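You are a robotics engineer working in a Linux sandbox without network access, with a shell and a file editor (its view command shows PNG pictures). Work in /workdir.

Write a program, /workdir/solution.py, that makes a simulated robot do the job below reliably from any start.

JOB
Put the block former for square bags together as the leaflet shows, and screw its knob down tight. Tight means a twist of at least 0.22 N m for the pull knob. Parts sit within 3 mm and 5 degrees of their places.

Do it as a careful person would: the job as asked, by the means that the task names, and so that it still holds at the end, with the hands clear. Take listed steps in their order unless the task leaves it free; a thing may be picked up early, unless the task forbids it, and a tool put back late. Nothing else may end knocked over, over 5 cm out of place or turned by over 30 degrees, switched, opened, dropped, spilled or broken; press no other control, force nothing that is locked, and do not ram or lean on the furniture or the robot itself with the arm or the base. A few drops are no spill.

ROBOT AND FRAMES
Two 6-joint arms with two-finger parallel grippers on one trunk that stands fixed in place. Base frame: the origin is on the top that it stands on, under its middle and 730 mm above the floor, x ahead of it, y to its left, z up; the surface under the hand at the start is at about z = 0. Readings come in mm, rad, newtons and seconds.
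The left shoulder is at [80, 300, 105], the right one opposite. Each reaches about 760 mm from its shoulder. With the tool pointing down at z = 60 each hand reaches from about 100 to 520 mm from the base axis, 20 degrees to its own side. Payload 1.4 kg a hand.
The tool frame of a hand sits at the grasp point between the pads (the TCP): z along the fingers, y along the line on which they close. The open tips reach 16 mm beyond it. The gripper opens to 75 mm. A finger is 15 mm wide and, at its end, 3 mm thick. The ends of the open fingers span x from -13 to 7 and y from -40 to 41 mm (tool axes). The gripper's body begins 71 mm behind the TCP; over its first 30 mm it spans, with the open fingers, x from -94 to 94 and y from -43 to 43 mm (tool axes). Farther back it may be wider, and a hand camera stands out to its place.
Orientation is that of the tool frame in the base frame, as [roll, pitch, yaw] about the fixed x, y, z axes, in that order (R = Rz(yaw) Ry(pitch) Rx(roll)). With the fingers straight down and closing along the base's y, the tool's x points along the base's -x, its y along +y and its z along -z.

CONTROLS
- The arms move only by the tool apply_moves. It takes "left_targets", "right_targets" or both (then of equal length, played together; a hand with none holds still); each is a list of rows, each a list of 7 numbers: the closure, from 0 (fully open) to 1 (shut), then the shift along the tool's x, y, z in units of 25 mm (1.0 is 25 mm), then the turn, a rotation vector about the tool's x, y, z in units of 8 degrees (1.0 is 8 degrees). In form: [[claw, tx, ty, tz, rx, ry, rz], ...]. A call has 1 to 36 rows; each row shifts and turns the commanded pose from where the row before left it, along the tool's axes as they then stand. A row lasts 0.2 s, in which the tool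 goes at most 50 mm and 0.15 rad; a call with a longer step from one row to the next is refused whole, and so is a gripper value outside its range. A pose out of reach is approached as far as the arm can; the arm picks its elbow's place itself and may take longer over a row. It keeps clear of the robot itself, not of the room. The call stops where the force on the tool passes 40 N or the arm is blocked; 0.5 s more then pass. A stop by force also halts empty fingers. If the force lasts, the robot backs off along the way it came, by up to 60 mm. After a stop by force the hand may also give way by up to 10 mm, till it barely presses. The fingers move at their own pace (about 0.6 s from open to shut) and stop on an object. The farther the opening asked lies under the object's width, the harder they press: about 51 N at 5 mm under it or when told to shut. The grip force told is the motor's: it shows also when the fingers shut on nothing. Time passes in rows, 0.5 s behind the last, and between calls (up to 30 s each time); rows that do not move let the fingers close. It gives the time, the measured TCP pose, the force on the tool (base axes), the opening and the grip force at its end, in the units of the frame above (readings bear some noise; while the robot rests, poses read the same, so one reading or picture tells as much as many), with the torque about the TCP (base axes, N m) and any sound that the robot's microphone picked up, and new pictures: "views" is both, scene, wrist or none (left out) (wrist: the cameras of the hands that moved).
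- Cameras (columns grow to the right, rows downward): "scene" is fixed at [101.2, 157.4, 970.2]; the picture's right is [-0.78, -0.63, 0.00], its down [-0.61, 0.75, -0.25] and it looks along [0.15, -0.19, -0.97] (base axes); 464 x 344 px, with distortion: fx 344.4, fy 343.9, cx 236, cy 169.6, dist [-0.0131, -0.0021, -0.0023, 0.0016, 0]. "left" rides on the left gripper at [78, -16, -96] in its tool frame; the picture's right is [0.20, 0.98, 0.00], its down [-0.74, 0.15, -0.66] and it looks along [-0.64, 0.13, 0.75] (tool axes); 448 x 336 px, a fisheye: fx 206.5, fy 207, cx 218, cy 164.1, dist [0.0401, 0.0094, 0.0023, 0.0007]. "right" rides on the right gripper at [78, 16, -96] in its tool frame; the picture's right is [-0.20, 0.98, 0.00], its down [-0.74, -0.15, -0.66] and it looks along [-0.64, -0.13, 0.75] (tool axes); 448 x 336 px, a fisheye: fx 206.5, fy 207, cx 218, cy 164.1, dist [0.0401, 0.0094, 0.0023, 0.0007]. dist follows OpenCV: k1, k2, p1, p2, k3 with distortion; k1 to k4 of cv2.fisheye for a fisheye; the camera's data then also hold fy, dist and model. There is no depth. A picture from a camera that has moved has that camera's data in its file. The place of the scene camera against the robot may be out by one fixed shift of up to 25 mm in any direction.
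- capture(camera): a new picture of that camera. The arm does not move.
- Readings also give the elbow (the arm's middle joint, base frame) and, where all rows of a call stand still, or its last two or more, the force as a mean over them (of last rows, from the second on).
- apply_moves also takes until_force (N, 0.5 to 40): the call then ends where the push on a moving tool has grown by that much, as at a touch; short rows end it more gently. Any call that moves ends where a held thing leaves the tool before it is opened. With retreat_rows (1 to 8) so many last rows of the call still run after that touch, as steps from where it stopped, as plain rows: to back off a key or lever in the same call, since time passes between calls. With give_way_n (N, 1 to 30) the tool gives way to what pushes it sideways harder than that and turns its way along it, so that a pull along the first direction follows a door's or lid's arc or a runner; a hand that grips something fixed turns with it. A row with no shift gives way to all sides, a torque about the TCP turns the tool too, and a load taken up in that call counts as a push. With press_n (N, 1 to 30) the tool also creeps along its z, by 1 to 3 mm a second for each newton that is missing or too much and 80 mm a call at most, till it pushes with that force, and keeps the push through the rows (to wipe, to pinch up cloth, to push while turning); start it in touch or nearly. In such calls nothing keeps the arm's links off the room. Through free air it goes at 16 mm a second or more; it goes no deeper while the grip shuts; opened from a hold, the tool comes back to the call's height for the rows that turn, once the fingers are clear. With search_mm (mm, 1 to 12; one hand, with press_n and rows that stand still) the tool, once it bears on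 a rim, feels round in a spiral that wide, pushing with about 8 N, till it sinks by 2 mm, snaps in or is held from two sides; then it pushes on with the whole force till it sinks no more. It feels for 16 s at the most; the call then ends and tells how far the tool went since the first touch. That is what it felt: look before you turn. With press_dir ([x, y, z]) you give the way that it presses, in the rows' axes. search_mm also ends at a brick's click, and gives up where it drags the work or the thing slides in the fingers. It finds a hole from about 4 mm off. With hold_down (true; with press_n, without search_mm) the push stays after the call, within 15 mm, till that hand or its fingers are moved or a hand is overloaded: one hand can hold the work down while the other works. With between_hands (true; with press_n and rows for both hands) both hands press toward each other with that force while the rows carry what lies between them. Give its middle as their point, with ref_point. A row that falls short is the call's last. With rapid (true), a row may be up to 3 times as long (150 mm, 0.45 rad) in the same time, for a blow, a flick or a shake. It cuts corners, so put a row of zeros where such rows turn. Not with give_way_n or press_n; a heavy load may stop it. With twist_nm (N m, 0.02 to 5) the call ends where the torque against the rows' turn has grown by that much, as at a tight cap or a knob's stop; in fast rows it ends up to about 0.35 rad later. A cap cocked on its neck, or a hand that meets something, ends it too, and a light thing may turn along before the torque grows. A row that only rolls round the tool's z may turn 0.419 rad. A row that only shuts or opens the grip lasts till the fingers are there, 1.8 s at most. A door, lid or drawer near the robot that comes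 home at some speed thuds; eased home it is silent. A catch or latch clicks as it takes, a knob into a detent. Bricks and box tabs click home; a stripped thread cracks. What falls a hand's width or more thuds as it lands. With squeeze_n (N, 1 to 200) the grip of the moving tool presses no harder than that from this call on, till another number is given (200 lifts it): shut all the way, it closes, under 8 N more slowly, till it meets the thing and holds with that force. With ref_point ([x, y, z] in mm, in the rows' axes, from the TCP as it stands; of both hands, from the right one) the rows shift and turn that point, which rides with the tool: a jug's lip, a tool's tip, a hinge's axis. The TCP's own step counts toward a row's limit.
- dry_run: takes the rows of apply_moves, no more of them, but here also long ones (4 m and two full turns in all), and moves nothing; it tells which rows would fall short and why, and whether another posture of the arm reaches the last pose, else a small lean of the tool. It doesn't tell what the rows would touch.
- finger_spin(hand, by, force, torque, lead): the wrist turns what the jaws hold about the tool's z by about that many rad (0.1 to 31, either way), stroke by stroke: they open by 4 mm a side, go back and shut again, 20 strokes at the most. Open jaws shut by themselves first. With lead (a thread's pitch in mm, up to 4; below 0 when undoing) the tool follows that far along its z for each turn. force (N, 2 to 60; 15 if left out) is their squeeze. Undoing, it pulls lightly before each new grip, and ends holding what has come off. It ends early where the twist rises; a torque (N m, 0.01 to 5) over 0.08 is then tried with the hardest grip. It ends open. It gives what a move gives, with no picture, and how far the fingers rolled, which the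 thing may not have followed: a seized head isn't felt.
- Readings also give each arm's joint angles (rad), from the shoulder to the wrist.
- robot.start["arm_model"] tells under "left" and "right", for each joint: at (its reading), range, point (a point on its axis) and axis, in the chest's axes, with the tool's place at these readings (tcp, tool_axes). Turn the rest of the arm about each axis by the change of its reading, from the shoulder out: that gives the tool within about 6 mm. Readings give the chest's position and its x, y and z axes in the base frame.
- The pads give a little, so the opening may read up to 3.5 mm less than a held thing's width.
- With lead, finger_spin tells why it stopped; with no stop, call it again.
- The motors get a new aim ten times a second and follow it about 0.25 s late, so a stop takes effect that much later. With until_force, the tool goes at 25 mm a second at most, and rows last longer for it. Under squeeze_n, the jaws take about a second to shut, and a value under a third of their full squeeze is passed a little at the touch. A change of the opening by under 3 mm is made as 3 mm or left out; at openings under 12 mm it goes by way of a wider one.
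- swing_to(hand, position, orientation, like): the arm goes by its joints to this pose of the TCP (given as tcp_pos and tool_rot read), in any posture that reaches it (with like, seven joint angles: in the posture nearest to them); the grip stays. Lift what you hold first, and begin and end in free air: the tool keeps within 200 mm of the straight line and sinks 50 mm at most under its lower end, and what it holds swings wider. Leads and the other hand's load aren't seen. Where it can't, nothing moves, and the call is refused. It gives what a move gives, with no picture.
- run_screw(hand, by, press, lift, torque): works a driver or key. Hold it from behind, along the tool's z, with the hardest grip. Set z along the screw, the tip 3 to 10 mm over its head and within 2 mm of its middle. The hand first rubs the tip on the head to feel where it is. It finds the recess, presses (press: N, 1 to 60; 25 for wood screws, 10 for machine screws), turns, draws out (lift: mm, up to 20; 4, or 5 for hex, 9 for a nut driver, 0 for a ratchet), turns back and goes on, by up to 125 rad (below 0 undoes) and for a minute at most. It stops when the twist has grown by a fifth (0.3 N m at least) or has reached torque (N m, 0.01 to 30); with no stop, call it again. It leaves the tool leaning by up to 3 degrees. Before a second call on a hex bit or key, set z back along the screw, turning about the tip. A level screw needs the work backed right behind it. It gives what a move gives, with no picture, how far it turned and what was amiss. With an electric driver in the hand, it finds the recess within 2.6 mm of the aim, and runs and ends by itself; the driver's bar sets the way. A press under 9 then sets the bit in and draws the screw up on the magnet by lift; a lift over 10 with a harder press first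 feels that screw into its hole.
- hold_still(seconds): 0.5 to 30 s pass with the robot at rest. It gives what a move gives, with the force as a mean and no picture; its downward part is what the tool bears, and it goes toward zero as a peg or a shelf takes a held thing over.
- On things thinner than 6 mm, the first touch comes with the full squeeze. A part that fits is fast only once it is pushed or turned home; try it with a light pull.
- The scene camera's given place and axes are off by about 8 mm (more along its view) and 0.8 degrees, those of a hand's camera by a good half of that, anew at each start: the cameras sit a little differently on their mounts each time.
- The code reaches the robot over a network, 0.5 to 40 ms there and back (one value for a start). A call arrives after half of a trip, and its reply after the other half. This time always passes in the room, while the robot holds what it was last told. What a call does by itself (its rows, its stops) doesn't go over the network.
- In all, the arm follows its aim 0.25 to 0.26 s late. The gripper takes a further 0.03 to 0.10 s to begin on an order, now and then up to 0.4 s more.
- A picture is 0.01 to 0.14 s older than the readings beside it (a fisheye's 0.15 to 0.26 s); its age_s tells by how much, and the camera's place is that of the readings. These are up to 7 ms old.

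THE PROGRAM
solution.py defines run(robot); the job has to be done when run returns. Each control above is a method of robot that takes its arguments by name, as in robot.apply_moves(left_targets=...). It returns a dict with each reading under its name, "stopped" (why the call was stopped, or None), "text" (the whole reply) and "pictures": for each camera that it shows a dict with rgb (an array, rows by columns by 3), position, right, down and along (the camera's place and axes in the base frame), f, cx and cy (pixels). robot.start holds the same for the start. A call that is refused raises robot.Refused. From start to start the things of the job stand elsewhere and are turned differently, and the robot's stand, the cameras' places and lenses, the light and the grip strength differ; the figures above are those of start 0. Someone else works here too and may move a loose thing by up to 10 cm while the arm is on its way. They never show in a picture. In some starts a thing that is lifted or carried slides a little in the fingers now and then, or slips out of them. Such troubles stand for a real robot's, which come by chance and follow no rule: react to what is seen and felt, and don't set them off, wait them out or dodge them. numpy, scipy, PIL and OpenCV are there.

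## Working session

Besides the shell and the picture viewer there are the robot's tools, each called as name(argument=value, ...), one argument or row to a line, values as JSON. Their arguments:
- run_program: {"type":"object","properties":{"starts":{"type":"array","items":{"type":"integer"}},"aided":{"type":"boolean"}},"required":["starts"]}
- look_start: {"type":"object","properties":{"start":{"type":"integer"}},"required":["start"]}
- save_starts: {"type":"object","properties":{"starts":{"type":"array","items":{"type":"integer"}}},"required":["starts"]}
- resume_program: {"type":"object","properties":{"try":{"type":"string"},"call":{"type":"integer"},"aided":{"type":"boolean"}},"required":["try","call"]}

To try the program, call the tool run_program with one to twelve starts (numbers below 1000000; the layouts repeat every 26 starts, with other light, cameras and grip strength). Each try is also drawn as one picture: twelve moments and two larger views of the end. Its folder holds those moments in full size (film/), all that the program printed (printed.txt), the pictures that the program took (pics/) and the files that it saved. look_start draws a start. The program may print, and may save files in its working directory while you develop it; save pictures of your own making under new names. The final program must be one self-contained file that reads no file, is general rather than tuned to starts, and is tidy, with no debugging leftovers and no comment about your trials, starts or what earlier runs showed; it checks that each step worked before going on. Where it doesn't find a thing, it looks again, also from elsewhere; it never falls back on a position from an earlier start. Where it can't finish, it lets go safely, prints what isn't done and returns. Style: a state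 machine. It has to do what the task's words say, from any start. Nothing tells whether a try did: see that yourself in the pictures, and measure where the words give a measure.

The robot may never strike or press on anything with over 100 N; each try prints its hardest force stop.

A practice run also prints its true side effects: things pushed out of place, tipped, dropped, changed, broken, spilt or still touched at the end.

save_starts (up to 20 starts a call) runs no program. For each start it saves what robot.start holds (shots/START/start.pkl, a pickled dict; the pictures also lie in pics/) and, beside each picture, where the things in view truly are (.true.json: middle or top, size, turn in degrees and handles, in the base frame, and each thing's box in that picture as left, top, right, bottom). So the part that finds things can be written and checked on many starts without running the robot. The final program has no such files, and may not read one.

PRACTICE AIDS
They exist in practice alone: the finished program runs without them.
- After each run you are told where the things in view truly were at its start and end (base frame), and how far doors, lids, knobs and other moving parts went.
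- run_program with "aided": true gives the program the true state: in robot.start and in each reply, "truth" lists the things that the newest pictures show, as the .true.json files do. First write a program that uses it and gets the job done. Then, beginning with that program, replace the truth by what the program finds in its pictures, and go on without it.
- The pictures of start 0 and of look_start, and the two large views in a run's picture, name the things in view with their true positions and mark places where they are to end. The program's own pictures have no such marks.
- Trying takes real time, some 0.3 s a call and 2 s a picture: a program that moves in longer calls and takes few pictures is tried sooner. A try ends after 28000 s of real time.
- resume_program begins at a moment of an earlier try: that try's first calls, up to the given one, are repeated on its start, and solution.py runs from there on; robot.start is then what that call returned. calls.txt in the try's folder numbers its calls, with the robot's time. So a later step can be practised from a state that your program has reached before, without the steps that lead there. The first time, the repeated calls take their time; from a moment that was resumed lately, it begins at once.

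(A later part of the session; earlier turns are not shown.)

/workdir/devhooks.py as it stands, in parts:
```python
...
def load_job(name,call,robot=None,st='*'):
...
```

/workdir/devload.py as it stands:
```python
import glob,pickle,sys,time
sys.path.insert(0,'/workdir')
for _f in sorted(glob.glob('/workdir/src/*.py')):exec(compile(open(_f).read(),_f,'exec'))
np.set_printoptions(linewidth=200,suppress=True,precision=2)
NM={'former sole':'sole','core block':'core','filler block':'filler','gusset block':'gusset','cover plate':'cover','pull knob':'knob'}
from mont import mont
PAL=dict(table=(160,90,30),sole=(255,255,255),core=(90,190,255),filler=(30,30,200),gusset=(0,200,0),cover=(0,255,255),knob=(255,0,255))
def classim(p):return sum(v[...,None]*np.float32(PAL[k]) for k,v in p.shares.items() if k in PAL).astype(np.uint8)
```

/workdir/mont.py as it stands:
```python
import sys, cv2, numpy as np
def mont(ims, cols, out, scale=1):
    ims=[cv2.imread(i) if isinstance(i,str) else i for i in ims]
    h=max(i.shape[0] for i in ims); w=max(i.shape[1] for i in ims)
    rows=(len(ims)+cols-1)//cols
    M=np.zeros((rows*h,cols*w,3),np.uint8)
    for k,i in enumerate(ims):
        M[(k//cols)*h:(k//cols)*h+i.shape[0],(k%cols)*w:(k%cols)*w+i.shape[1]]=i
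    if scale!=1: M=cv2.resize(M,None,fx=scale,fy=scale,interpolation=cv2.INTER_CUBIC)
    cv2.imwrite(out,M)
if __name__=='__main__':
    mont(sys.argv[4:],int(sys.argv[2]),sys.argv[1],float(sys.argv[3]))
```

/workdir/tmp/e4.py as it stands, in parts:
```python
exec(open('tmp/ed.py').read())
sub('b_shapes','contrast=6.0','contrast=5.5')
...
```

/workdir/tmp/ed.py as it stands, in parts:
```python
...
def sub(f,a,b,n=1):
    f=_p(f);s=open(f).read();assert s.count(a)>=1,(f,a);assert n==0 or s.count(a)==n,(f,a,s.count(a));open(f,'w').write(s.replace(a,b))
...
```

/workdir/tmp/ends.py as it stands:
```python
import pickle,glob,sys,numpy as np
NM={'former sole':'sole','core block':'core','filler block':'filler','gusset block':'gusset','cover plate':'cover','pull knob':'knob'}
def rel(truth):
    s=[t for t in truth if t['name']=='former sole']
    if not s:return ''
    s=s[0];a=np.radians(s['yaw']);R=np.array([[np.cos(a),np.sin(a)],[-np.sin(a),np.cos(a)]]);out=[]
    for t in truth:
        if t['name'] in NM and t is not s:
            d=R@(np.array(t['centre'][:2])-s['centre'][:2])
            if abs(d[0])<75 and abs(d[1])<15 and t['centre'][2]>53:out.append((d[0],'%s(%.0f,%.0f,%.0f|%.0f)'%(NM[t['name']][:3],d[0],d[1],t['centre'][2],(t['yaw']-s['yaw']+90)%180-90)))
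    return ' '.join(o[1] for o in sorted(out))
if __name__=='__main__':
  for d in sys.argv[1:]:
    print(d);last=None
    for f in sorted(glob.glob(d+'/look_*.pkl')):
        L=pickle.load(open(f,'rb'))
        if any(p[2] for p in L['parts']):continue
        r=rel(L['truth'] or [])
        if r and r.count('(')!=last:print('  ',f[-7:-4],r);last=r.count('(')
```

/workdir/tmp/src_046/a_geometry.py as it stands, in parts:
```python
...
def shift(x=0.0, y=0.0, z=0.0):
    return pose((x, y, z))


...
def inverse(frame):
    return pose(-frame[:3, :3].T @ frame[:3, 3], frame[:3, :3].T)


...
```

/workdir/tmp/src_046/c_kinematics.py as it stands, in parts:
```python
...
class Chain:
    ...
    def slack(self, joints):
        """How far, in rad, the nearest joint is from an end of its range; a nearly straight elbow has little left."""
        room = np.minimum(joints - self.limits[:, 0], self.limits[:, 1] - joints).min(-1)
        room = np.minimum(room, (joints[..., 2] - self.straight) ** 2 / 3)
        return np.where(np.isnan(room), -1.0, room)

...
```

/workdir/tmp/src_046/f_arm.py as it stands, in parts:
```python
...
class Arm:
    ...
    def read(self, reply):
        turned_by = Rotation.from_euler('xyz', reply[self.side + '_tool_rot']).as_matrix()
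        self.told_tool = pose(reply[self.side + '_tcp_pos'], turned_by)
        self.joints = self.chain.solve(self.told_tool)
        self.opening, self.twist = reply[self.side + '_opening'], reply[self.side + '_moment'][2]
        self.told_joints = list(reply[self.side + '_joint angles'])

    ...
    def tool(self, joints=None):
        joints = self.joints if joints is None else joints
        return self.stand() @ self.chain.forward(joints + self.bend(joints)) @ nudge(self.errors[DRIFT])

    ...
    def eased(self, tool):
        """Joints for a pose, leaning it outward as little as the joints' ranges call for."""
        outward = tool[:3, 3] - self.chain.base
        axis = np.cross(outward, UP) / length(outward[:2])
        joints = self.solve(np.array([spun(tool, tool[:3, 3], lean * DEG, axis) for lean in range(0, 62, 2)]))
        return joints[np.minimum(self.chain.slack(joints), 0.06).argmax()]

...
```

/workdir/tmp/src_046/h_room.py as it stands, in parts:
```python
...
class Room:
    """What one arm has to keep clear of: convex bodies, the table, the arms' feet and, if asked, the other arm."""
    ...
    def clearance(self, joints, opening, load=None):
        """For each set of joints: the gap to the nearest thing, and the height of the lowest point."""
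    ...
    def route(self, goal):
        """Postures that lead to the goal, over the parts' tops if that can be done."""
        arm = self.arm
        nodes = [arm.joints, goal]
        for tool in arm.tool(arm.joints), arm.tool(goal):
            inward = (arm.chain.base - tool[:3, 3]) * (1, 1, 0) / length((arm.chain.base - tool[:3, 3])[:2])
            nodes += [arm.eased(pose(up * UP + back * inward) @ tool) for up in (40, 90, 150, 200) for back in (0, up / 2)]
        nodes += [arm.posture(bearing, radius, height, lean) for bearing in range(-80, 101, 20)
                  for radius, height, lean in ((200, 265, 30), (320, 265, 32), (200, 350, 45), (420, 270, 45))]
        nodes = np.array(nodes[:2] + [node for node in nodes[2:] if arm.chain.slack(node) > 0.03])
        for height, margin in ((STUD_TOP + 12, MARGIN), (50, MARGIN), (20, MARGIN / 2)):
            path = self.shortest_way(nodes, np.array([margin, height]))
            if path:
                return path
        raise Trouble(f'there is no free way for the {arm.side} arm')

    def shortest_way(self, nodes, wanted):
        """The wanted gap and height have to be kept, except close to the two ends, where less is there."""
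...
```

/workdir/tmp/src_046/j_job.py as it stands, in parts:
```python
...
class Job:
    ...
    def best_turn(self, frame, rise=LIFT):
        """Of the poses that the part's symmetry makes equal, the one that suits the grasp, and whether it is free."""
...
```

```bash
cd /workdir; cat src/g_scene.py
```

```text
# ----------------------------------------------------------------------------
# What is on the table, as the hand cameras show it
# ----------------------------------------------------------------------------
ON_TABLE = spread_of((0, 0, 0.1), (0.05, 0.05, 0))
ANY_POSE = spread_of(15, 10)
IN_HAND = spread_of((2.0, 0.5, 2.0), (0.7, 2.0, 0.7))
# Ever wilder guesses of how a held part has moved: mm down, mm aside, degrees of swing, and their doubt
SLIPS = [((0, 3, 6, 10), (0,), (0,), 1), ((-4, 0, 5, 10, 16), (-6, 0, 6), range(-24, 25, 8), 4),
         ((0, 8), (0,), range(-96, 97, 8), 4)]
TABLE_CELLS = np.stack(np.meshgrid(np.arange(-100, 900, 10.0), np.arange(-800, 800, 10.0), 0.0, indexing='ij'), -1)[:, :, 0]
CLUTTER_HEIGHT = 42.0
# Half the size of the plate on which an arm stands
MOUNTING_PLATE = np.array([44.0, 104.0, 10.0])


def doubt_on_table(mm, degrees):
    return ON_TABLE + spread_of((mm, mm, 0), (0, 0, degrees))


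def lattice(step, count):
    """Level points round the origin, so many steps to each side."""
    return np.array(at_height(itertools.product(step * np.arange(-count, count + 1), repeat=2), 0.0))


def both(matrix):
    return np.kron(np.eye(2), matrix)


def widened(depth, size):
    """The pixels at which a depth map shows something, and those round them."""
    return cv2.dilate(np.uint8(np.isfinite(depth)), np.ones((size, size))) > 0


def footprint_gap(shape, frame, points):
    """How far, seen from above, points lie outside a shape's bounding box."""
    local = carry(inverse(frame), points * (1, 1, 0) + UP * carry(frame, shape.centre)[2])
    return np.linalg.norm(np.maximum(np.maximum(shape.low - local, local - shape.high), 0), axis=-1)


class Part:
    """A part whose pose is kept in the base frame, or in the tool frame of the arm that holds it."""

    def __init__(self, kind, frame):
        self.kind, self.shape, self.frame = kind, SHAPES[kind], frame
        self.holder, self.seat = None, None
        self.trust, self.nearest, self.sight, self.match = 0, np.inf, None, None

    def correct(self, step):
        self.frame = pose(self.frame[:3, 3] + step[:3], rotation(step[3:]) @ self.frame[:3, :3])

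    def where(self):
        return self.frame if self.holder is None else self.holder.tool() @ self.frame

    def middle(self):
        return carry(self.where(), self.shape.centre)


class Sight(Picture):
    """A picture from a hand camera, with the arm's joints at that moment."""

    def __init__(self, arm, data):
        super().__init__(data, arm.cast)
        self.arm, self.joints = arm, arm.joints
        self.explanations, self.former_missed, self.up = {}, False, self.camera()[2, :3]
        self.hand = hand_shape(round(arm.opening * 2) / 2)
        self.hand_depth = self.depth_map([self.own_hand()])
        self.open_view = self.usable & ~widened(self.hand_depth, 5)

    def camera(self):
        return self.arm.tool(self.joints) @ self.arm.mount()

    def own_hand(self):
        return self.hand, inverse(self.arm.mount())

    def frame_of(self, part):
        if part.holder is self.arm:
            return inverse(self.arm.mount()) @ part.frame
        return inverse(self.camera()) @ part.where()

    def camera_slopes(self):
        """How the camera moves, in its own axes, with each of the arm's errors."""
        camera, errors, slopes = self.camera(), self.arm.errors, []
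        for index in range(len(errors)):
            errors[index] += 1e-4
            slopes.append(step_between(camera, self.camera()) / 1e-4)
            errors[index] -= 1e-4
        return np.array(slopes).T

    def slopes(self, frame, camera_slopes, part=None, in_hand=False):
        """How a thing seen at this pose moves, in its own axes, with all that the filter estimates."""
        slopes = np.zeros((6, len(self.arm.rig.belief.spread)))
        moved = np.vstack([camera_slopes[:3] + np.cross(camera_slopes[3:].T, frame[:3, 3]).T, camera_slopes[3:]])
        used = MOUNT if in_hand else slice(None)
        slopes[:, self.arm.slot[used]] = -(both(frame[:3, :3].T) @ moved)[:, used]
        if part is not None:
            slopes[:, part.slot] = both(part.frame[:3, :3].T)
        return slopes

    def patches(self, kind, ignored=False):
        """Area and middle of each patch that has a part's colour."""
        mask = np.uint8((self.shares[kind] > 0.5) & self.open_view & np.logical_not(ignored))
        _, _, stats, centres = cv2.connectedComponentsWithStats(cv2.morphologyEx(mask, cv2.MORPH_OPEN, np.ones((3, 3))))
        return [(area, tuple(centre.round())) for area, centre in zip(stats[1:, cv2.CC_STAT_AREA], centres[1:]) if area > 30]

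    def agreement(self, kind, window=slice(None)):
        """1 where a part's colour shows, -1 where the table does, and a little under 0 for anything else."""
        return 1.25 * self.shares[kind][window] - 0.75 * self.shares['table'][window] - 0.25

    def overlay(self, kind, frame, hidden, reach):
        """Slide a part's silhouette over its colour: best score, its pixel shift, and the share in view."""
        window, depth = self.silhouette(SHAPES[kind], frame, reach + 4)
        body = np.isfinite(depth)
        if body.sum() < 12:
            return 0.0, np.zeros(2), 0.0
        ring = widened(depth, 7) & ~body
        if kind == 'sole':  # only its upward faces are grey; the others mirror the table
            above = self.pixel_rays[window][body] * depth[body, None] + self.up
            body[body] = SHAPES[kind].distance(carry(inverse(frame), above)) > 0.5
        body = cv2.erode(body.astype(np.uint8), np.ones((3, 3))) > 0
        shown = self.usable[window] & (hidden[window] > np.where(np.isfinite(depth), depth, depth.min()) - 2)
        scores = sum(cv2.matchTemplate(np.pad(gain * shown, reach).astype(np.float32), mask.astype(np.float32), cv2.TM_CCORR)
                     for gain, mask in ((self.agreement(kind, window), body), (-0.6 * self.shares[kind][window], ring)))
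        row, column = np.unravel_index(scores.argmax(), scores.shape)
        return scores.max(), np.array([column, row]) - reach, (body & shown).sum()

    def locate(self, kind, guesses, spread, others, tries=1, slide=True):
        """The best match for a part, starting from those of the guessed poses that fit its colour best."""
        shape = SHAPES[kind]
        hidden = np.minimum(self.hand_depth, self.depth_map(others, self.window(shape, guesses[0], 60)))
        starts = []
        for guess in guesses:
            moves = np.vstack([edge_slopes(self, guess, shape.centre[None], normal[None])[0] for normal in np.eye(2)])
            doubt = moves @ spread @ moves.T
            reach = int(min(40, 3 * np.sqrt(np.trace(doubt))))
            score, moved, _ = self.overlay(kind, guess, hidden, reach * (slide and reach > 2))
            starts.append((score, guess, guess @ nudge(spread @ moves.T @ np.linalg.solve(doubt, moved))))
        starts.sort(key=lambda start: -start[0])
        reaches = (5, 3, 2, 2) if reach > 2 else (3, 2, 2)
        best = None
        for _, guess, start in starts[:tries]:
            match = Match(self, shape, guess, spread, start, others + [self.own_hand()], reaches)
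            score, _, match.area = self.overlay(kind, match.frame, hidden, 0)
            match.colour = score / max(match.area, 1)
            match.merit = match.support + 0.5 * match.colour - 0.002 * match.surprise
            if best is None or match.merit > best.merit:
                best = match
        return best


class Scene:
    def __init__(self, rig):
        self.rig, self.belief = rig, rig.belief
        self.parts, self.seated, self.sights = [], {}, []
        self.leaflet, self.wall, self.shaken, self.puzzled = None, None, False, False
        self.bare = np.zeros(TABLE_CELLS.shape[:2], bool)
        self.cluttered = ~self.bare
        overview = rig.robot.start['pictures']['scene']
        self.overview = Picture(overview, colour_cast(overview['rgb']))

    def bodies(self, sight, without=None):
        """All known things but one, in the frame of a camera."""
        bodies = [(part.shape, sight.frame_of(part)) for part in self.parts if part is not without]
        if self.leaflet is not None:
            bodies.append((LEAFLET, inverse(sight.camera()) @ self.leaflet))
        other = sight.arm.other
        return bodies + [(hand_shape(round(other.opening)), inverse(sight.camera()) @ other.tool())]

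    def loose(self, kind=None):
        return [part for part in self.parts if not part.holder and not part.seat and kind in (None, part.kind)]

    def free_seats(self, kind=None):
        return [name for name, seat in SEATS.items() if name not in self.seated and kind in (None, seat.kind)]

    def missing(self):
        """The kinds of which fewer parts are known than the former needs."""
        return list(collections.Counter(seat.kind for seat in SEATS.values())
                    - collections.Counter(part.kind for part in self.parts))

    def doubtful_seats(self):
        """The seats into which a lost part may have dropped, with the pose that it would have there."""
        return [(name, self.seated['sole'].frame @ SEATS[name].place) for name in self.free_seats()
                if SEATS[name].kind in self.missing() and SEATS[name].anchor in self.seated]

    def misfit(self, name):
        """How far a seated part is from its place on the sole: mm aside, mm up, and degrees."""
        part, place = self.seated[name], self.seated['sole'].frame @ SEATS[name].place
        step = step_between(place, most_like(part.kind, part.frame, place))
        return np.array([length(step[:2]), step[2], length(step[3:]) / DEG])

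    def look(self, arm, search=False):
        sight = Sight(arm, arm.picture())
        arm.checked = arm.checked or not arm.load and self.measure_mount(sight)
        self.study(sight, search or bool(self.missing()))
        return sight

    def forget(self, part):
        self.parts = [other for other in self.parts if other is not part]
        self.seated.pop(part.seat, None)
        part.seat = None

    def take(self, part, arm, spot):
        """The jaws have shut on this spot of a part, which squares it up between them."""
        frame = inverse(arm.tool()) @ part.frame
        nearest = frame[:3, np.abs(frame[1, :3]).argmax()]
        square = np.cross(nearest * np.sign(nearest[1]), (0, 1, 0))
        frame = pose(matrix=rotation(square)) @ frame
        part.frame = shift(y=-carry(frame, spot)[1]) @ frame
        self.seated.pop(part.seat, None)
        part.holder, part.seat, arm.load = arm, None, part
        self.belief.fade(part.slot, 0, 1.5 * IN_HAND)

    def let_go(self, arm, seat=None):
        """The part in the hand now rests on the table, or in the named seat."""
        part, arm.load = arm.load, None
        part.frame = shift(z=SEATS[seat].place[2, 3] if seat else 0.0) @ at_rest(part.kind, part.where())
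        part.holder, part.seat, part.nearest = None, seat, np.inf
        self.belief.fade(part.slot, 0, doubt_on_table(6, 4))
        if seat:
            self.seated[seat] = part

    def jostle(self, mm, degrees):
        """The former may have been pushed as a whole, and its parts within their play."""
        self.belief.fade(self.seated['sole'].slot, 1, doubt_on_table(mm, degrees))
        for name, seat in SEATS.items():
            if name in self.seated and seat.anchor:
                part, anchor = self.seated[name], self.seated[seat.anchor]
                place = anchor.frame @ inverse(SEATS[seat.anchor].place) @ seat.place
                step = step_between(place, most_like(part.kind, part.frame, place))
                part.frame = place @ nudge(step * (0.5, 0.5, 1, 0.5, 0.5, 1 if seat.anchor == 'sole' else 0.5))
                slopes = np.eye(6)
                slopes[:3, 3:] = np.cross(np.eye(3), part.frame[:3, 3] - anchor.frame[:3, 3]).T
                play = spread_of(seat.play[:3], (0.15, 0.15, seat.play[3]))
                self.belief.tie(part.slot, anchor.slot, slopes, both(part.frame[:3, :3]) * play)

    def table_seen(self, sights):
        seen = np.zeros(TABLE_CELLS.shape[:2], bool)
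        for sight in [self.overview] + sights:
            pixels = sight.project(carry(inverse(sight.camera()), TABLE_CELLS))
            seen |= sight.inside(pixels) & (sight.look_up(sight.shares['table'], pixels) > 0.7)
        return seen

    def map_table(self, sights):
        """Where no picture shows the bare table or a known thing, something else may be lying."""
        self.bare |= self.table_seen(sights)
        for part in self.loose():
            self.bare |= footprint_gap(part.shape, part.frame, TABLE_CELLS) < 25
        known = (footprint_gap(LEAFLET, self.leaflet, TABLE_CELLS) < 20) | (np.linalg.norm(TABLE_CELLS, axis=-1) < 75)
        for arm in self.rig.arms:
            known |= (np.abs(TABLE_CELLS - arm.chain.base) < MOUNTING_PLATE + 20).all(-1)
        patches = cv2.morphologyEx(np.uint8(~self.bare & ~known), cv2.MORPH_OPEN, np.ones((5, 5)))
        self.cluttered = cv2.dilate(patches, np.ones((7, 7))) > 0

    def clutter_at(self, points):
        cells = np.round((points[..., :2] - TABLE_CELLS[0, 0, :2]) / 10).astype(int)
        cells = np.clip(cells, 0, np.array(self.cluttered.shape) - 1)
        return self.cluttered[cells[..., 0], cells[..., 1]]

    def measure_mount(self, sight):
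        """The outline of the fingers tells how the camera sits on the hand."""
        for _ in range(2):
            hand, guess = sight.own_hand()
            slopes = sight.slopes(guess, sight.camera_slopes(), in_hand=True)
            spread = self.belief.foresee(slopes)
            starts = [shift(x, y) @ guess for x in (-4, 0, 4) for y in (-4, 0, 4)]
            match = max((Match(sight, hand, guess, spread, start, [], (6, 4, 2, 2)) for start in starts),
                        key=lambda match: match.support)
            if match.support > 0.8:
                self.belief.update(slopes, match.information, match.pull)
                sight.hand_depth = sight.depth_map([sight.own_hand()])
                return True
        return False

    def settle_drift(self, sight):
        """The small errors that the arm's model leaves change as the arm moves on."""
        arm = sight.arm
        keep = np.exp(-0.02 - length(sight.joints - arm.looked_from) / 0.6)
        self.belief.fade(arm.slot[DRIFT], keep, ARM_DOUBT[DRIFT] * np.sqrt(1 - keep ** 2))
        arm.errors[DRIFT] *= keep
        arm.looked_from = sight.joints

    def study(self, sight, search=True):
        """Follow the known parts in a picture, then look in it for others."""
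        self.settle_drift(sight)
        camera_slopes = sight.camera_slopes()
        parts = sorted(self.parts, key=lambda part: length(sight.frame_of(part)[:3, 3]))
        missed = [part for part in parts if part.holder in (None, sight.arm) and not self.follow(sight, part, camera_slopes)]
        if any(part.seat and not self.is_buried(part) for part in missed):
< truncated lines 288-333 >
...MER.centre)
        rays = middle + lattice(7.0, 18)[:, :2] @ np.linalg.svd(middle[None])[2][1:]
        depths = np.array([hit_distance(rays, [body]) for body in bodies])
        hit = np.isfinite(depths.min(0))
        rays, owners, points = rays[hit], depths.argmin(0)[hit], rays[hit] * depths.min(0)[hit, None]
        areas = (7.0 * sight.focal[0]) ** 2 * length(middle) / np.linalg.norm(rays, axis=1) ** 3
        areas *= (owners > 0) | (np.abs(carry(camera, points)[:, 2] - PLATE_HEIGHT) < 1)
        shifted = points + (shifts @ camera[:3, :3])[:, None]
        columns, rows = np.clip(sight.project(shifted).round().astype(int), 0, (sight.width - 1, sight.height - 1)).T
        found = gains[owners[:, None], rows, columns].T
        areas = areas * (points ** 2).sum(1) / (shifted ** 2).sum(2)
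        return (areas * [found, found != 0, np.ones(found.shape)]).sum(2)

    def find_former(self, sight, camera_slopes, doubted):
        """The former may have been turned or pushed as a whole: find the least move after which its colours fit."""
        sole, parts = self.seated['sole'].frame, list(self.seated.values())
        others = sight.depth_map([(part.shape, sight.frame_of(part)) for part in self.parts if part.holder])
        gains = np.array([sight.agreement(part.kind) * sight.open_view * np.isinf(others) for part in parts])
        moved, still = np.eye(4), np.zeros((1, 3))
        before, in_view, _ = self.former_fit(sight, gains, moved, still)[:, 0]
        if before > 0.7 * in_view and not doubted:
            return
        for step, angle, count in ((16.0, 12 * DEG, 7), (6.0, 4 * DEG, 3), (2.0, 1.3 * DEG, 3)):
            shifts, options = lattice(step, count), []
            for index in range(-count, count + 1):
                turned_ = spun(moved, carry(moved, sole[:3, 3]), index * angle)
                effort = np.linalg.norm(shifts + carry(turned_, sole[:3, 3]) - sole[:3, 3], axis=1) + abs(yaw_of(turned_)) / DEG
                scores = self.former_fit(sight, gains, turned_, shifts)[0] * (1 - effort / 600)
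                options.append((scores.max(), pose(shifts[scores.argmax()]) @ turned_))
            moved = max(options, key=lambda option: option[0])[1]
        after, in_view, whole = self.former_fit(sight, gains, moved, still)[:, 0]
        needed = np.interp(length(carry(moved, sole[:3, 3]) - sole[:3, 3]), (15, 40), (0.45, 0.7))
        if after > max(0.5 * in_view, before + 0.03 * in_view + 40) and in_view > needed * whole:
            for part in parts:
                part.frame, part.sight = moved @ part.frame, None
            self.jostle(4.0, 3.0)
            for part in parts[::-1]:
                self.follow(sight, part, camera_slopes)

    def match_in_hand(self, sight, part, slopes, others):
        """A held part may have slid or swung between the pads; a wilder guess has to fit clearly better."""
        to_camera, own, best = inverse(sight.arm.mount()), slopes[:, part.slot], None
        down = sight.arm.tool()[:3, :3].T @ -UP * (1, 0, 1)
        across = np.cross(down, (0, 1, 0))
        for drops, sides, swings, doubt in SLIPS:
            guesses = [to_camera @ pose(drop * down + side * across) @ turn(y=swing * DEG) @ part.frame
                       for drop, side, swing in itertools.product(drops, sides, swings)]
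            spread = self.belief.foresee(slopes) + own @ np.diag(doubt * IN_HAND) ** 2 @ own.T
            match = sight.locate(part.kind, guesses, spread, others, tries=4 * doubt, slide=False)
            if best is None or match.merit > best.merit + 0.08:
                best, added = match, doubt * IN_HAND
            if best.support > 0.62:
                break
        self.belief.fade(part.slot, 1, added)
        return best

    def search_seats(self, sight, camera_slopes):
        for name, place in self.doubtful_seats():
            part, doubt = Part(SEATS[name].kind, place), spread_of((2, 2, SEATS[name].play[2] + 1), (0.3, 0.3, 3))
            guess = sight.frame_of(part)
            spread = self.belief.foresee(sight.slopes(guess, camera_slopes)) + np.diag(doubt ** 2)
            match = sight.locate(part.kind, [guess], spread, self.bodies(sight), slide=False)
            if match.area > 150 and match.support > 0.68 and match.colour > 0.5 and match.surprise < 20:
                part.frame, part.seat, part.sight, part.match = sight.camera() @ match.frame, name, sight, match
                self.belief.enrol(part, doubt)
                self.parts.append(part)
                self.seated[name] = part

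    def search(self, sight, camera_slopes):
        """Add the part that best explains a patch of colour which no known part accounts for."""
        sure = [(part.shape, sight.frame_of(part)) for part in self.parts
                if part.holder or part.seat or (part.sight is sight and part.nearest < 1.3 * part.match.range)]
        explained = widened(sight.depth_map(sure), 5)
        if self.shaken:
            leaflet = widened(sight.depth_map([(LEAFLET, inverse(sight.camera()) @ self.leaflet)]), 9)
            sight.shares['sole'] = sight.shares['paper'] * ~leaflet
        found = []
        for kind in filter(self.free_seats, SHAPES):
            for patch in sight.patches(kind, explained):
                if (kind, patch) not in sight.explanations:
                    sight.explanations[kind, patch] = self.best_explanation(sight, kind, patch, camera_slopes)
                match = sight.explanations[kind, patch]
                found += [(match.merit * match.area ** 0.2, kind, patch, match)] if match else []
        if found:
            _, kind, patch, match = max(found, key=lambda entry: entry[0])
            sight.explanations[kind, patch] = None
            self.admit(sight, kind, match, camera_slopes)
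        return bool(found)

    def best_explanation(self, sight, kind, patch, camera_slopes):
        """Parts are taken to stand; once something has gone wrong they may lie, or at last be propped on others."""
        ways = resting_poses(kind, 15)[:None if self.shaken else 1]
        matches = [self.explain(sight, kind, patch, poses, camera_slopes) for poses in ways]
        near = matches[:1] + [match for match in matches[1:] if match and match.range < 520]
        best = max(filter(None, near), key=lambda match: match.merit + 0.04 * (match is matches[0]), default=None)
        if self.puzzled and kind in self.missing() and not (best and best.support > 0.78):
            match = self.explain(sight, kind, patch, propped_poses(kind), camera_slopes, propped=True)
            if match and match.support > 0.72 and not (best and best.merit > match.merit - 0.1):
                return match
        return best

    def explain(self, sight, kind, patch, poses, camera_slopes, propped=False):
        """A convincing match of a part that rests, in one of these poses, where a patch of its colour is seen."""
        camera, shape, (area, pixel) = sight.camera(), SHAPES[kind], patch
        ray = camera[:3, :3] @ sight.rays(pixel)
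        bulk = carry(poses, PLATE_HEIGHT * UP if kind == 'sole' else shape.centre)
        ranges = (bulk[:, 2] - camera[2, 3]) / min(ray[2], -0.01)
        spot = camera[:3, 3] + ray * ranges[0]
        if not self.could_stand_at(spot) or propped and ranges[0] > 400:
            return None
        guesses = [inverse(camera) @ pose(camera[:3, 3] + ray * distance - offset) @ each
                   for each, offset, distance in zip(poses, bulk, ranges)]
        seeming = [np.isfinite(sight.silhouette(shape, guess, 0)[1]).sum() for guess in guesses[:7:3]]
        if not (0.08 if kind == 'sole' and self.shaken else 0.25) * min(seeming) < area < 2.5 * max(seeming):
            return None
        others = [(part.shape, sight.frame_of(part)) for part in self.parts
                  if (part.sight is sight or part.holder) and length((part.middle() - spot)[:2]) > 40]
        seen = self.belief.foresee(sight.slopes(inverse(camera) @ pose(spot), camera_slopes))
        spread = np.diag(np.r_[0, 0, seen[2, 2], np.full(2, np.trace(seen[3:5, 3:5]) / 2), 0] + doubt_on_table(25, 10) ** 2)
        spread = np.diag(ANY_POSE ** 2) if propped else both(poses[0, :3, :3].T) @ spread @ both(poses[0, :3, :3])
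        match = sight.locate(kind, guesses, spread, others, tries=60 if propped else 5)
        if match.colour > 0.6 and match.support < 0.78 and not propped:
            match = sight.locate(kind, guesses, spread, others, tries=len(guesses))
        if SYMMETRY[kind] > np.pi:
            reversed_ = spun(match.frame, carry(match.frame, shape.centre), np.pi, sight.up)
            match = max(match, sight.locate(kind, [reversed_], spread, others, slide=False), key=lambda match: match.merit)
        match.propped = propped
        return match if self.is_convincing(sight, kind, match) else None

    def is_convincing(self, sight, kind, match):
        """A good fit, nearly all in the picture, with table round it: the leaflet's drawings have paper."""
        if match.support < 0.62 or match.colour < 0.5:
            return False
        shape, camera = SHAPES[kind], sight.camera()
        whole = sight.inside(sight.project(carry(match.frame, shape.points))).mean()
        middle, size, angle = cv2.minAreaRect(np.float32(carry(camera @ match.frame, shape.skeleton)[:, :2]))
        corners = at_height(cv2.boxPoints((middle, (size[0] + 20, size[1] + 20), angle)), 0)
        ring = sight.project(carry(inverse(camera), np.vstack([np.linspace(a, b, 6) for a, b in loop(corners)])))
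        table, paper = [np.nansum(sight.look_up(sight.shares[name], ring)) for name in ('table', 'paper')]
        return whole > 0.75 and table > max(5, 1.5 * paper) and self.could_stand_at(np.r_[middle, 0])

    def could_stand_at(self, spot):
        robot = [(0, 0)] + [arm.chain.base[:2] for arm in self.rig.arms]
        behind = self.leaflet is not None and (np.abs(carry(inverse(self.leaflet), spot)[:2]) < (195, 80)).all()
        return (-80 < spot[0] < 820 and abs(spot[1]) < 750 and not behind
                and min(length(spot[:2] - point) for point in robot) > 75)

    def admit(self, sight, kind, match, camera_slopes):
        """Enter a newly matched part, unless one that was seen from nearer, or fits better, is in its place."""
        frame, doubt = sight.camera() @ match.frame, ANY_POSE if match.propped else doubt_on_table(30, 15)
        part = Part(kind, frame if match.propped else at_rest(kind, frame))
        rivals = [other for other in self.parts if length((other.middle() - part.middle())[:2]) < 30]
        for other in rivals:
            if other.sight is sight and other.match.merit > match.merit - 0.02:
                other.nearest = min(other.nearest, other.match.range)
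                return
        if any(other.holder or other.seat or other.nearest < 0.9 * match.range for other in rivals):
            return
        same = [other for other in rivals if other.kind == kind]
        before = same[0].frame if same else part.frame
        if same:
            same[0].frame, part = part.frame, same[0]
            self.belief.fade(part.slot, 0, doubt)
        else:
            self.belief.enrol(part, doubt)
        self.parts = [other for other in self.parts if other not in rivals] + [part]
        guess = sight.frame_of(part)
        self.belief.update(sight.slopes(guess, camera_slopes, part), match.information, match.pull_toward(guess))
        part.frame = most_like(kind, part.frame, before)
        part.trust, part.nearest, part.sight, part.match = 1, match.range, sight, match

    def find_leaflet(self, anew=False):
        """Search for the pose at which the leaflet's outline has paper inside and table outside."""
        rounds = [(35, 12 * DEG, 35)] * anew + [(12, 4 * DEG, 20), (4, 1.3 * DEG, 10)]
        for index, (step, angle, gap) in enumerate(rounds):
            if anew and index == 0:
                axes = np.arange(200, 900, step), np.arange(-700, 700, step), np.arange(-np.pi, np.pi, angle)
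            else:
                axes = [middle + size * np.arange(-4, 5) for middle, size in
                        zip((*self.leaflet[:2, 3], yaw_of(self.leaflet)), (step, step, angle))]
            poses = np.stack(np.meshgrid(*axes), -1).reshape(-1, 3)
            scores = np.concatenate([self.leaflet_scores(batch, gap) for batch in np.array_split(poses, len(poses) // 700)])
            self.leaflet = upright(*poses[scores.argmax()])
        self.find_wall()

    def find_wall(self):
        """The wall rises behind the leaflet, on the nearest line beyond which no table top is seen."""
        table = TABLE_CELLS[cv2.morphologyEx(np.uint8(self.table_seen(self.sights)), cv2.MORPH_OPEN, np.ones((3, 3))) > 0]
        walls = [self.leaflet @ turn(z=angle * DEG) @ shift(y=depth) for angle in range(-14, 15, 2) for depth in range(60, 200, 8)]
        self.wall = min(walls, key=lambda wall: (wall[:3, 3] - (250, 0, 0)) @ wall[:3, 1]
                        + 2 * np.sum((table - wall[:3, 3]) @ wall[:3, 1] > 0))

    def leaflet_scores(self, poses, gap):
        slope = (LEAFLET_RIDGE - LEAFLET_FRONT) / length(LEAFLET_RIDGE - LEAFLET_FRONT)
        across, back = np.eye(3)[:2]
        pairs = [(LEAFLET_FRONT + x * across, slope, -back) for x in np.linspace(-170, 170, 7)]
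        for side in (across, -across):
            pairs += [(LEAFLET_FRONT + LEAFLET_HALF * side + distance * way, -side, side)
                      for way, distance in ((slope, 50), (slope, 110), (slope, 170), (back, 60), (back, 140))]
        face = [LEAFLET_FRONT + x * across + up * slope for x in np.linspace(-175, 175, 8) for up in (45, 80, 165, 200)]
        groups = [[edge + gap * inward for edge, inward, _ in pairs], [edge + gap * out for edge, _, out in pairs], face,
                  [LEAFLET_FRONT + x * across + up * slope for x, up in LEAFLET_YELLOW]]
        points = np.vstack(groups) @ about(2, poses[:, 2]).transpose(0, 2, 1) + (poses * (1, 1, 0))[:, None]
        scores = 0
        for sight in [self.overview] + self.sights:
            camera = sight.camera()
            pixels = sight.project(carry(inverse(camera), points))
            inside, outside, printed, spots = np.split(pixels, np.cumsum([len(group) for group in groups[:3]]), 1)
            paper, table = sight.shares['paper'] + sight.shares['knob'], sight.shares['table']
            scores += np.nansum(np.minimum(sight.look_up(paper, inside), sight.look_up(table, outside)), 1)
            scores -= np.nansum(sight.look_up(table, inside), 1) + np.nansum(sight.look_up(table, printed), 1)
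            yellow = cv2.dilate(sight.shares['cover'], np.ones((round(0.3 * gap + 3) * 2 + 1,) * 2))
            found = np.nan_to_num(sight.look_up(yellow, spots) - 0.5).sum(1)
            toward = camera[:3, 3] - points[:, -1]
            facing = (toward * (about(2, poses[:, 2]) @ np.cross(across, slope))).sum(1) / np.linalg.norm(toward, axis=1)
            scores += 8 * (facing > 0.15) * found
        return scores
```

```bash
cd /workdir; cat tmp/lg.py; python3 tmp/lg.py 047_start170 400 470 170 'creep|settle' | head -60
```

```text
import sys,re
run,a,b=sys.argv[1],int(sys.argv[2]),int(sys.argv[3]);w=int(sys.argv[4]) if len(sys.argv)>4 else 200
skip=sys.argv[5] if len(sys.argv)>5 else 'creep|settle'
for l in open('/workdir/runs/%s/log.txt'%run):
    m=re.match(r'\[(\d+) ',l)
    if m and a<=int(m[1])<=b and not re.search(skip,l):print(l.rstrip()[:w])
[400 t828] look 90 l fil* s0.84 c0.95 u4, cor= s0.90 c0.93 u2, sol= FAIL s0.85 c0.19 u1 est [ 36.1   1.  101.4] yaw 0.1 | true [ 35.5   1.1 100. ] yaw 0 tilt 1
[407 t843] look 91 l fil* s0.85 c0.95 u0, cor= s0.93 c0.94 u1, sol= s0.86 c0.22 u0 est [ 36.5   0.2 104.8] yaw 0.1 | true [ 36.2   0.5 104. ] yaw 1 tilt 0
[407 t843] STATE insert
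[420 t859] look 92 l cor= s0.90 c0.93 u1, fil* s0.78 c0.77 u2 est [35.5  0.2  0.7] yaw 0.3 | true [35.4  0.2 -0. ] yaw 0 tilt 1
[420 t859]   inserted filler left 1.0 misses 0
[420 t859] STATE release
[424 t864] look 93 l cor= s0.90 c0.93 u1, sol= s0.82 c0.75 u1, fil= s0.87 c0.85 u1
[424 t864]   MISFIT ccor[0.3, 0.5, 0.5] ffil[0.5, 0.3, 0.6] | TRUE fil(-35,-1,56|1) cor(0,0,56|1)
[424 t864] STATE plan
[424 t864] >> the right hand takes the filler to a free spot
[424 t864] STATE approach
[428 t879] look 94 r fil= s0.78 c0.95 u2, cor= s0.91 c0.84 u4, sol= s0.71 c0.63 u5, fil s0.84 c0.81 u1
[428 t879] STATE grasp
[431 t886] look 95 r cor= s0.95 c0.89 u3, sol= s0.64 c0.92 u4, fil s0.82 c0.84 u0
[439 t896] look 96 r cor= s0.93 c0.89 u4, sol= s0.62 c0.95 u4, fil* s0.75 c0.74 u1
[439 t896] STATE set_down
[439 t896] >> set_down: there is no free way for the right arm
[439 t896] STATE recover
[440 t900] STATE put_away
[441 t902] STATE set_down
[441 t902] >> set_down: there is no free way for the right arm
[441 t902] STATE recover
[442 t906] STATE put_away
[443 t907] STATE set_down
[443 t907] >> set_down: there is no free way for the right arm
[443 t907] STATE recover
[444 t911] STATE put_away
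[445 t912] STATE set_down
[445 t912] >> set_down: there is no free way for the right arm
[445 t912] STATE recover
[446 t917] STATE put_away
[447 t918] STATE set_down
[447 t918] >> set_down: there is no free way for the right arm
[447 t918] STATE recover
[448 t922] STATE put_away
[449 t924] STATE set_down
[449 t924] >> set_down: there is no free way for the right arm
[449 t924] STATE recover
[450 t928] STATE put_away
[451 t929] STATE set_down
[451 t929] >> set_down: there is no free way for the right arm
[451 t929] STATE recover
[452 t933] STATE put_away
[453 t934] STATE set_down
[453 t934] >> set_down: there is no free way for the right arm
[453 t934] STATE recover
[454 t939] STATE put_away
[455 t940] STATE set_down
[455 t940] >> set_down: there is no free way for the right arm
[455 t940] STATE recover
[456 t944] STATE put_away
[457 t946] STATE set_down
[457 t946] >> set_down: there is no free way for the right arm
[457 t946] STATE recover
[458 t949] STATE put_away
[459 t950] STATE set_down
[459 t950] >> set_down: there is no free way for the right arm
[459 t950] STATE recover
[460 t954] STATE put_away
[461 t956] STATE set_down
```

```bash
cd /workdir; cat > tmp/t_route.py <<'EOF'
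exec(open('/workdir/devload.py').read());exec(open('/workdir/devhooks.py').read())
say=lambda *a:None
P=builtins.print
for call in map(int,sys.argv[2:]):
    job,st=load_job(sys.argv[1],call,st='set_down');t=time.time()
    arm,part=job.arm,job.part
    spot,free=job.best_turn(job.planner.site if job.move.seat else job.move.spot)
    goal=arm.eased(shift(z=28)@spot@inverse(part.frame))
    room=Room(job.scene,arm)
    P(call,free,spot[:3,3],arm.joints,goal,room.clearance(np.array([arm.joints,goal]),arm.opening,arm.load))
    P('tool',arm.tool()[:3,3],arm.tool()[:3,2],arm.tool(goal)[:3,3],arm.tool(goal)[:3,2],'site',job.planner.site[:3,3])
    try:P([p.round(2) for p in room.route(goal)])
    except Trouble as e:P(e)
    P('%.1fs'%(time.time()-t))
    for u in np.linspace(0,1,9):
        j=arm.joints+(goal-arm.joints)*u;P(u,arm.tool(j)[:3,3].round(),room.clearance(j[None],arm.opening,arm.load))
EOF
OMP_NUM_THREADS=1 python3 tmp/t_route.py 047_start170 439 445
```

```text
439 True [ 110. -100.    0.] [ 1.19  0.36  1.69  0.81  1.16 -1.01] [ 2.29 -0.19  2.61  1.03  2.65 -1.15] [[24.18 27.36]
 [29.86 27.05]]
tool [180.07  73.87  46.88] [-0.28  0.34 -0.9 ] [ 107.34 -101.47  112.97] [ 0.78  0.44 -0.44] site [305.24  47.58  -0.14]
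there is no free way for the right arm
2.7s
0.0 [180.  74.  47.] [[24.18 27.36]]
0.125 [149.  43.  37.] [[25.34  0.84]]
0.25 [129.  10.  33.] [[-12.   -18.27]]
0.375 [117. -22.  36.] [[-32.28 -29.26]]
0.5 [113. -50.  44.] [[-60.63 -31.93]]
0.625 [113. -72.  57.] [[-53.8 -26.6]]
0.75 [114. -87.  74.] [[-23.46 -14.09]]
0.875 [113. -96.  93.] [[19.97  4.35]]
1.0 [ 107. -101.  113.] [[29.86 27.05]]
445 True [150. -60.   0.] [ 1.18  0.34  1.52  0.99  1.16 -1.02] [ 1.94 -0.36  2.72  0.42  2.66 -1.9 ] [[25.35 74.91]
 [12.41 27.05]]
tool [181.68  76.46  94.51] [-0.28  0.34 -0.9 ] [147.34 -61.47 112.97] [ 0.78  0.44 -0.44] site [305.24  47.58  -0.14]
there is no free way for the right arm
3.2s
0.0 [182.  76.  95.] [[25.35 74.91]]
0.125 [173.  61.  84.] [[32.84 49.26]]
0.25 [168.  44.  79.] [[22.42 28.77]]
0.375 [164.  28.  78.] [[-0.33 14.17]]
0.5 [161.  11.  81.] [[-20.72   5.69]]
0.625 [158.  -6.  87.] [[-48.07   3.25]]
0.75 [155. -23.  95.] [[-56.01   6.5 ]]
0.875 [152. -42. 104.] [[-22.28  14.76]]
1.0 [147. -61. 113.] [[12.41 27.05]]
```

```bash
cd /workdir; cp -r src tmp/src_047; cat tmp/ed.py; python3 - <<'EOF'
exec(open('tmp/ed.py').read())
sub('h_room',"""        nodes = np.array(nodes[:2] + [node for node in nodes[2:] if arm.chain.slack(node) > 0.03])
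        for height, margin in ((STUD_TOP + 12, MARGIN), (50, MARGIN), (20, MARGIN / 2)):
            path = self.shortest_way(nodes, np.array([margin, height]))
""","""        dice = np.random.default_rng(0)
        strewn = list(arm.joints + dice.random((600, 6)) * (goal - arm.joints) + dice.normal(0, 0.4, (600, 6)))
        for height, margin, more in ((STUD_TOP + 12, MARGIN, []), (50, MARGIN, []), (20, MARGIN / 2, []),
                                     (20, MARGIN / 2, strewn)):
            usable = nodes[:2] + [node for node in nodes[2:] + more if arm.chain.slack(node) > 0.03]
            path = self.shortest_way(np.array(usable), np.array([margin, height]))
""")
EOF
OMP_NUM_THREADS=1 python3 tmp/t_route.py 047_start170 439 445 | grep -v '^[01]\.[0-9]* \['
```

```text
def _p(f):return f if '.' in f else '/workdir/src/%s.py'%f
def sub(f,a,b,n=1):
    f=_p(f);s=open(f).read();assert s.count(a)>=1,(f,a);assert n==0 or s.count(a)==n,(f,a,s.count(a));open(f,'w').write(s.replace(a,b))
def between(f,a,b,new):
    f=_p(f);s=open(f).read();assert s.count(a)==1,(f,a,s.count(a));i=s.index(a);j=s.index(b,i+1) if b else len(s);open(f,'w').write(s[:i]+new+s[j:])
439 True [ 110. -100.    0.] [ 1.19  0.36  1.69  0.81  1.16 -1.01] [ 2.29 -0.19  2.61  1.03  2.65 -1.15] [[24.18 27.36]
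 [29.86 27.05]]
tool [180.07  73.87  46.88] [-0.28  0.34 -0.9 ] [ 107.34 -101.47  112.97] [ 0.78  0.44 -0.44] site [305.24  47.58  -0.14]
[array([ 1.28, -0.55,  2.  ,  0.4 ,  2.3 , -0.7 ]), array([ 1.75, -0.7 ,  2.31,  1.16,  2.4 , -1.02]), array([ 2.29, -0.19,  2.61,  1.03,  2.65, -1.15])]
4.5s
445 True [150. -60.   0.] [ 1.18  0.34  1.52  0.99  1.16 -1.02] [ 1.94 -0.36  2.72  0.42  2.66 -1.9 ] [[25.35 74.91]
 [12.41 27.05]]
tool [181.68  76.46  94.51] [-0.28  0.34 -0.9 ] [147.34 -61.47 112.97] [ 0.78  0.44 -0.44] site [305.24  47.58  -0.14]
[array([ 1.1 , -0.15,  1.94,  1.4 ,  1.25, -1.15]), array([ 1.61, -0.86,  2.33,  0.8 ,  2.4 , -1.42]), array([ 1.94, -0.46,  2.6 ,  0.64,  2.66, -1.9 ]), array([ 1.94, -0.36,  2.72,  0.42,  2.66, -1.9 ])]
6.2s
```

```bash
cd /workdir; grep -n '>>' runs/047_start172/log.txt | cut -c1-150 | head -50; OMP_NUM_THREADS=1 python3 tmp/t_plan.py 047_start172 235 259 283
```

```text
22:[49 t123] >> the left hand takes the sole to its seat
33:[65 t161] >> INJECTED drop of sole at [362. 109. 228.]
34:[65 t161] >> set_down: dropped
36:[67 t163] >> the sole has slipped out of the hand
45:[79 t201] >> the left hand takes the sole to its seat
56:[95 t235] >> set_down: the left arm stopped: stopped in row 7 (left hand): the held thing left the tool; the commanded pose is now the measured one
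58:[97 t236] >> the sole has slipped out of the hand
88:[149 t439] >> the left hand takes the sole to a free spot
104:[174 t486] >> the left hand takes the sole to a free spot
110:[180 t502] >> grasp: the sole is no longer seen
116:[185 t510] >> the left hand takes the sole to a free spot
126:[200 t538] >> INJECTED drop of sole at [320. 448.  47.]
127:[200 t538] >> set_down: dropped
129:[202 t539] >> the sole has slipped out of the hand
137:[211 t565] >> the left hand takes the sole to a free spot
153:[235 t608] >> the left hand takes the sole to a free spot
169:[259 t646] >> the left hand takes the sole to a free spot
185:[283 t684] >> the left hand takes the sole to a free spot
201:[307 t722] >> the left hand takes the sole to a free spot
217:[331 t759] >> the left hand takes the sole to a free spot
233:[355 t796] >> the left hand takes the sole to a free spot
248:[379 t834] >> release: the sole is not seen where it was put
253:[384 t845] >> the left hand takes the sole to a free spot
269:[408 t882] >> the left hand takes the sole to a free spot
285:[432 t920] >> the left hand takes the sole to a free spot
301:[456 t962] >> the left hand takes the sole to a free spot
317:[480 t1002] >> the left hand takes the sole to a free spot
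334:[504 t1042] >> the left hand takes the sole to a free spot
350:[528 t1079] >> the left hand takes the sole to a free spot
366:[552 t1118] >> the left hand takes the sole to a free spot
382:[576 t1159] >> the left hand takes the sole to a free spot
398:[600 t1200] >> the left hand takes the sole to a free spot
414:[624 t1242] >> the left hand takes the sole to a free spot
430:[648 t1287] >> the left hand takes the sole to a free spot
440:[663 t1318] >> INJECTED drop of sole at [255. 460.  98.]
441:[663 t1318] >> set_down: dropped
443:[665 t1320] >> the sole has slipped out of the hand
453:[676 t1361] >> the left hand takes the sole to a free spot
462:[690 t1389] >> grasp: the sole is not seen in the hand
473:[702 t1409] >> the left hand takes the sole to a free spot
479:[708 t1428] >> grasp: the sole is no longer seen
484:[713 t1440] >> the left hand takes the sole to a free spot
500:[737 t1485] >> the left hand takes the sole to a free spot
504:[740 t1495] >> the left hand takes the sole to a free spot
520:[764 t1535] >> the left hand takes the sole to a free spot
536:[788 t1577] >> the left hand takes the sole to a free spot
552:[812 t1621] >> the left hand takes the sole to a free spot
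568:[836 t1666] >> the left hand takes the sole to a free spot
584:[860 t1709] >> the left hand takes the sole to a free spot
593:[874 t1736] >> grasp: the sole is not seen in the hand
235 approach sole left [-30. -17.   3.] [ 0.5   0.87 -0.  ] None (array([289., 397.,  26.]), array([ 0.49,  0.85, -0.17])) 1s
259 approach sole left [-30. -17.   3.] [ 0.5   0.87 -0.  ] None (array([289., 397.,  26.]), array([ 0.49,  0.85, -0.17])) 0s
283 approach sole left [-30. -17.   3.] [ 0.5   0.87 -0.  ] None (array([289., 397.,  26.]), array([ 0.49,  0.85, -0.17])) 0s
```

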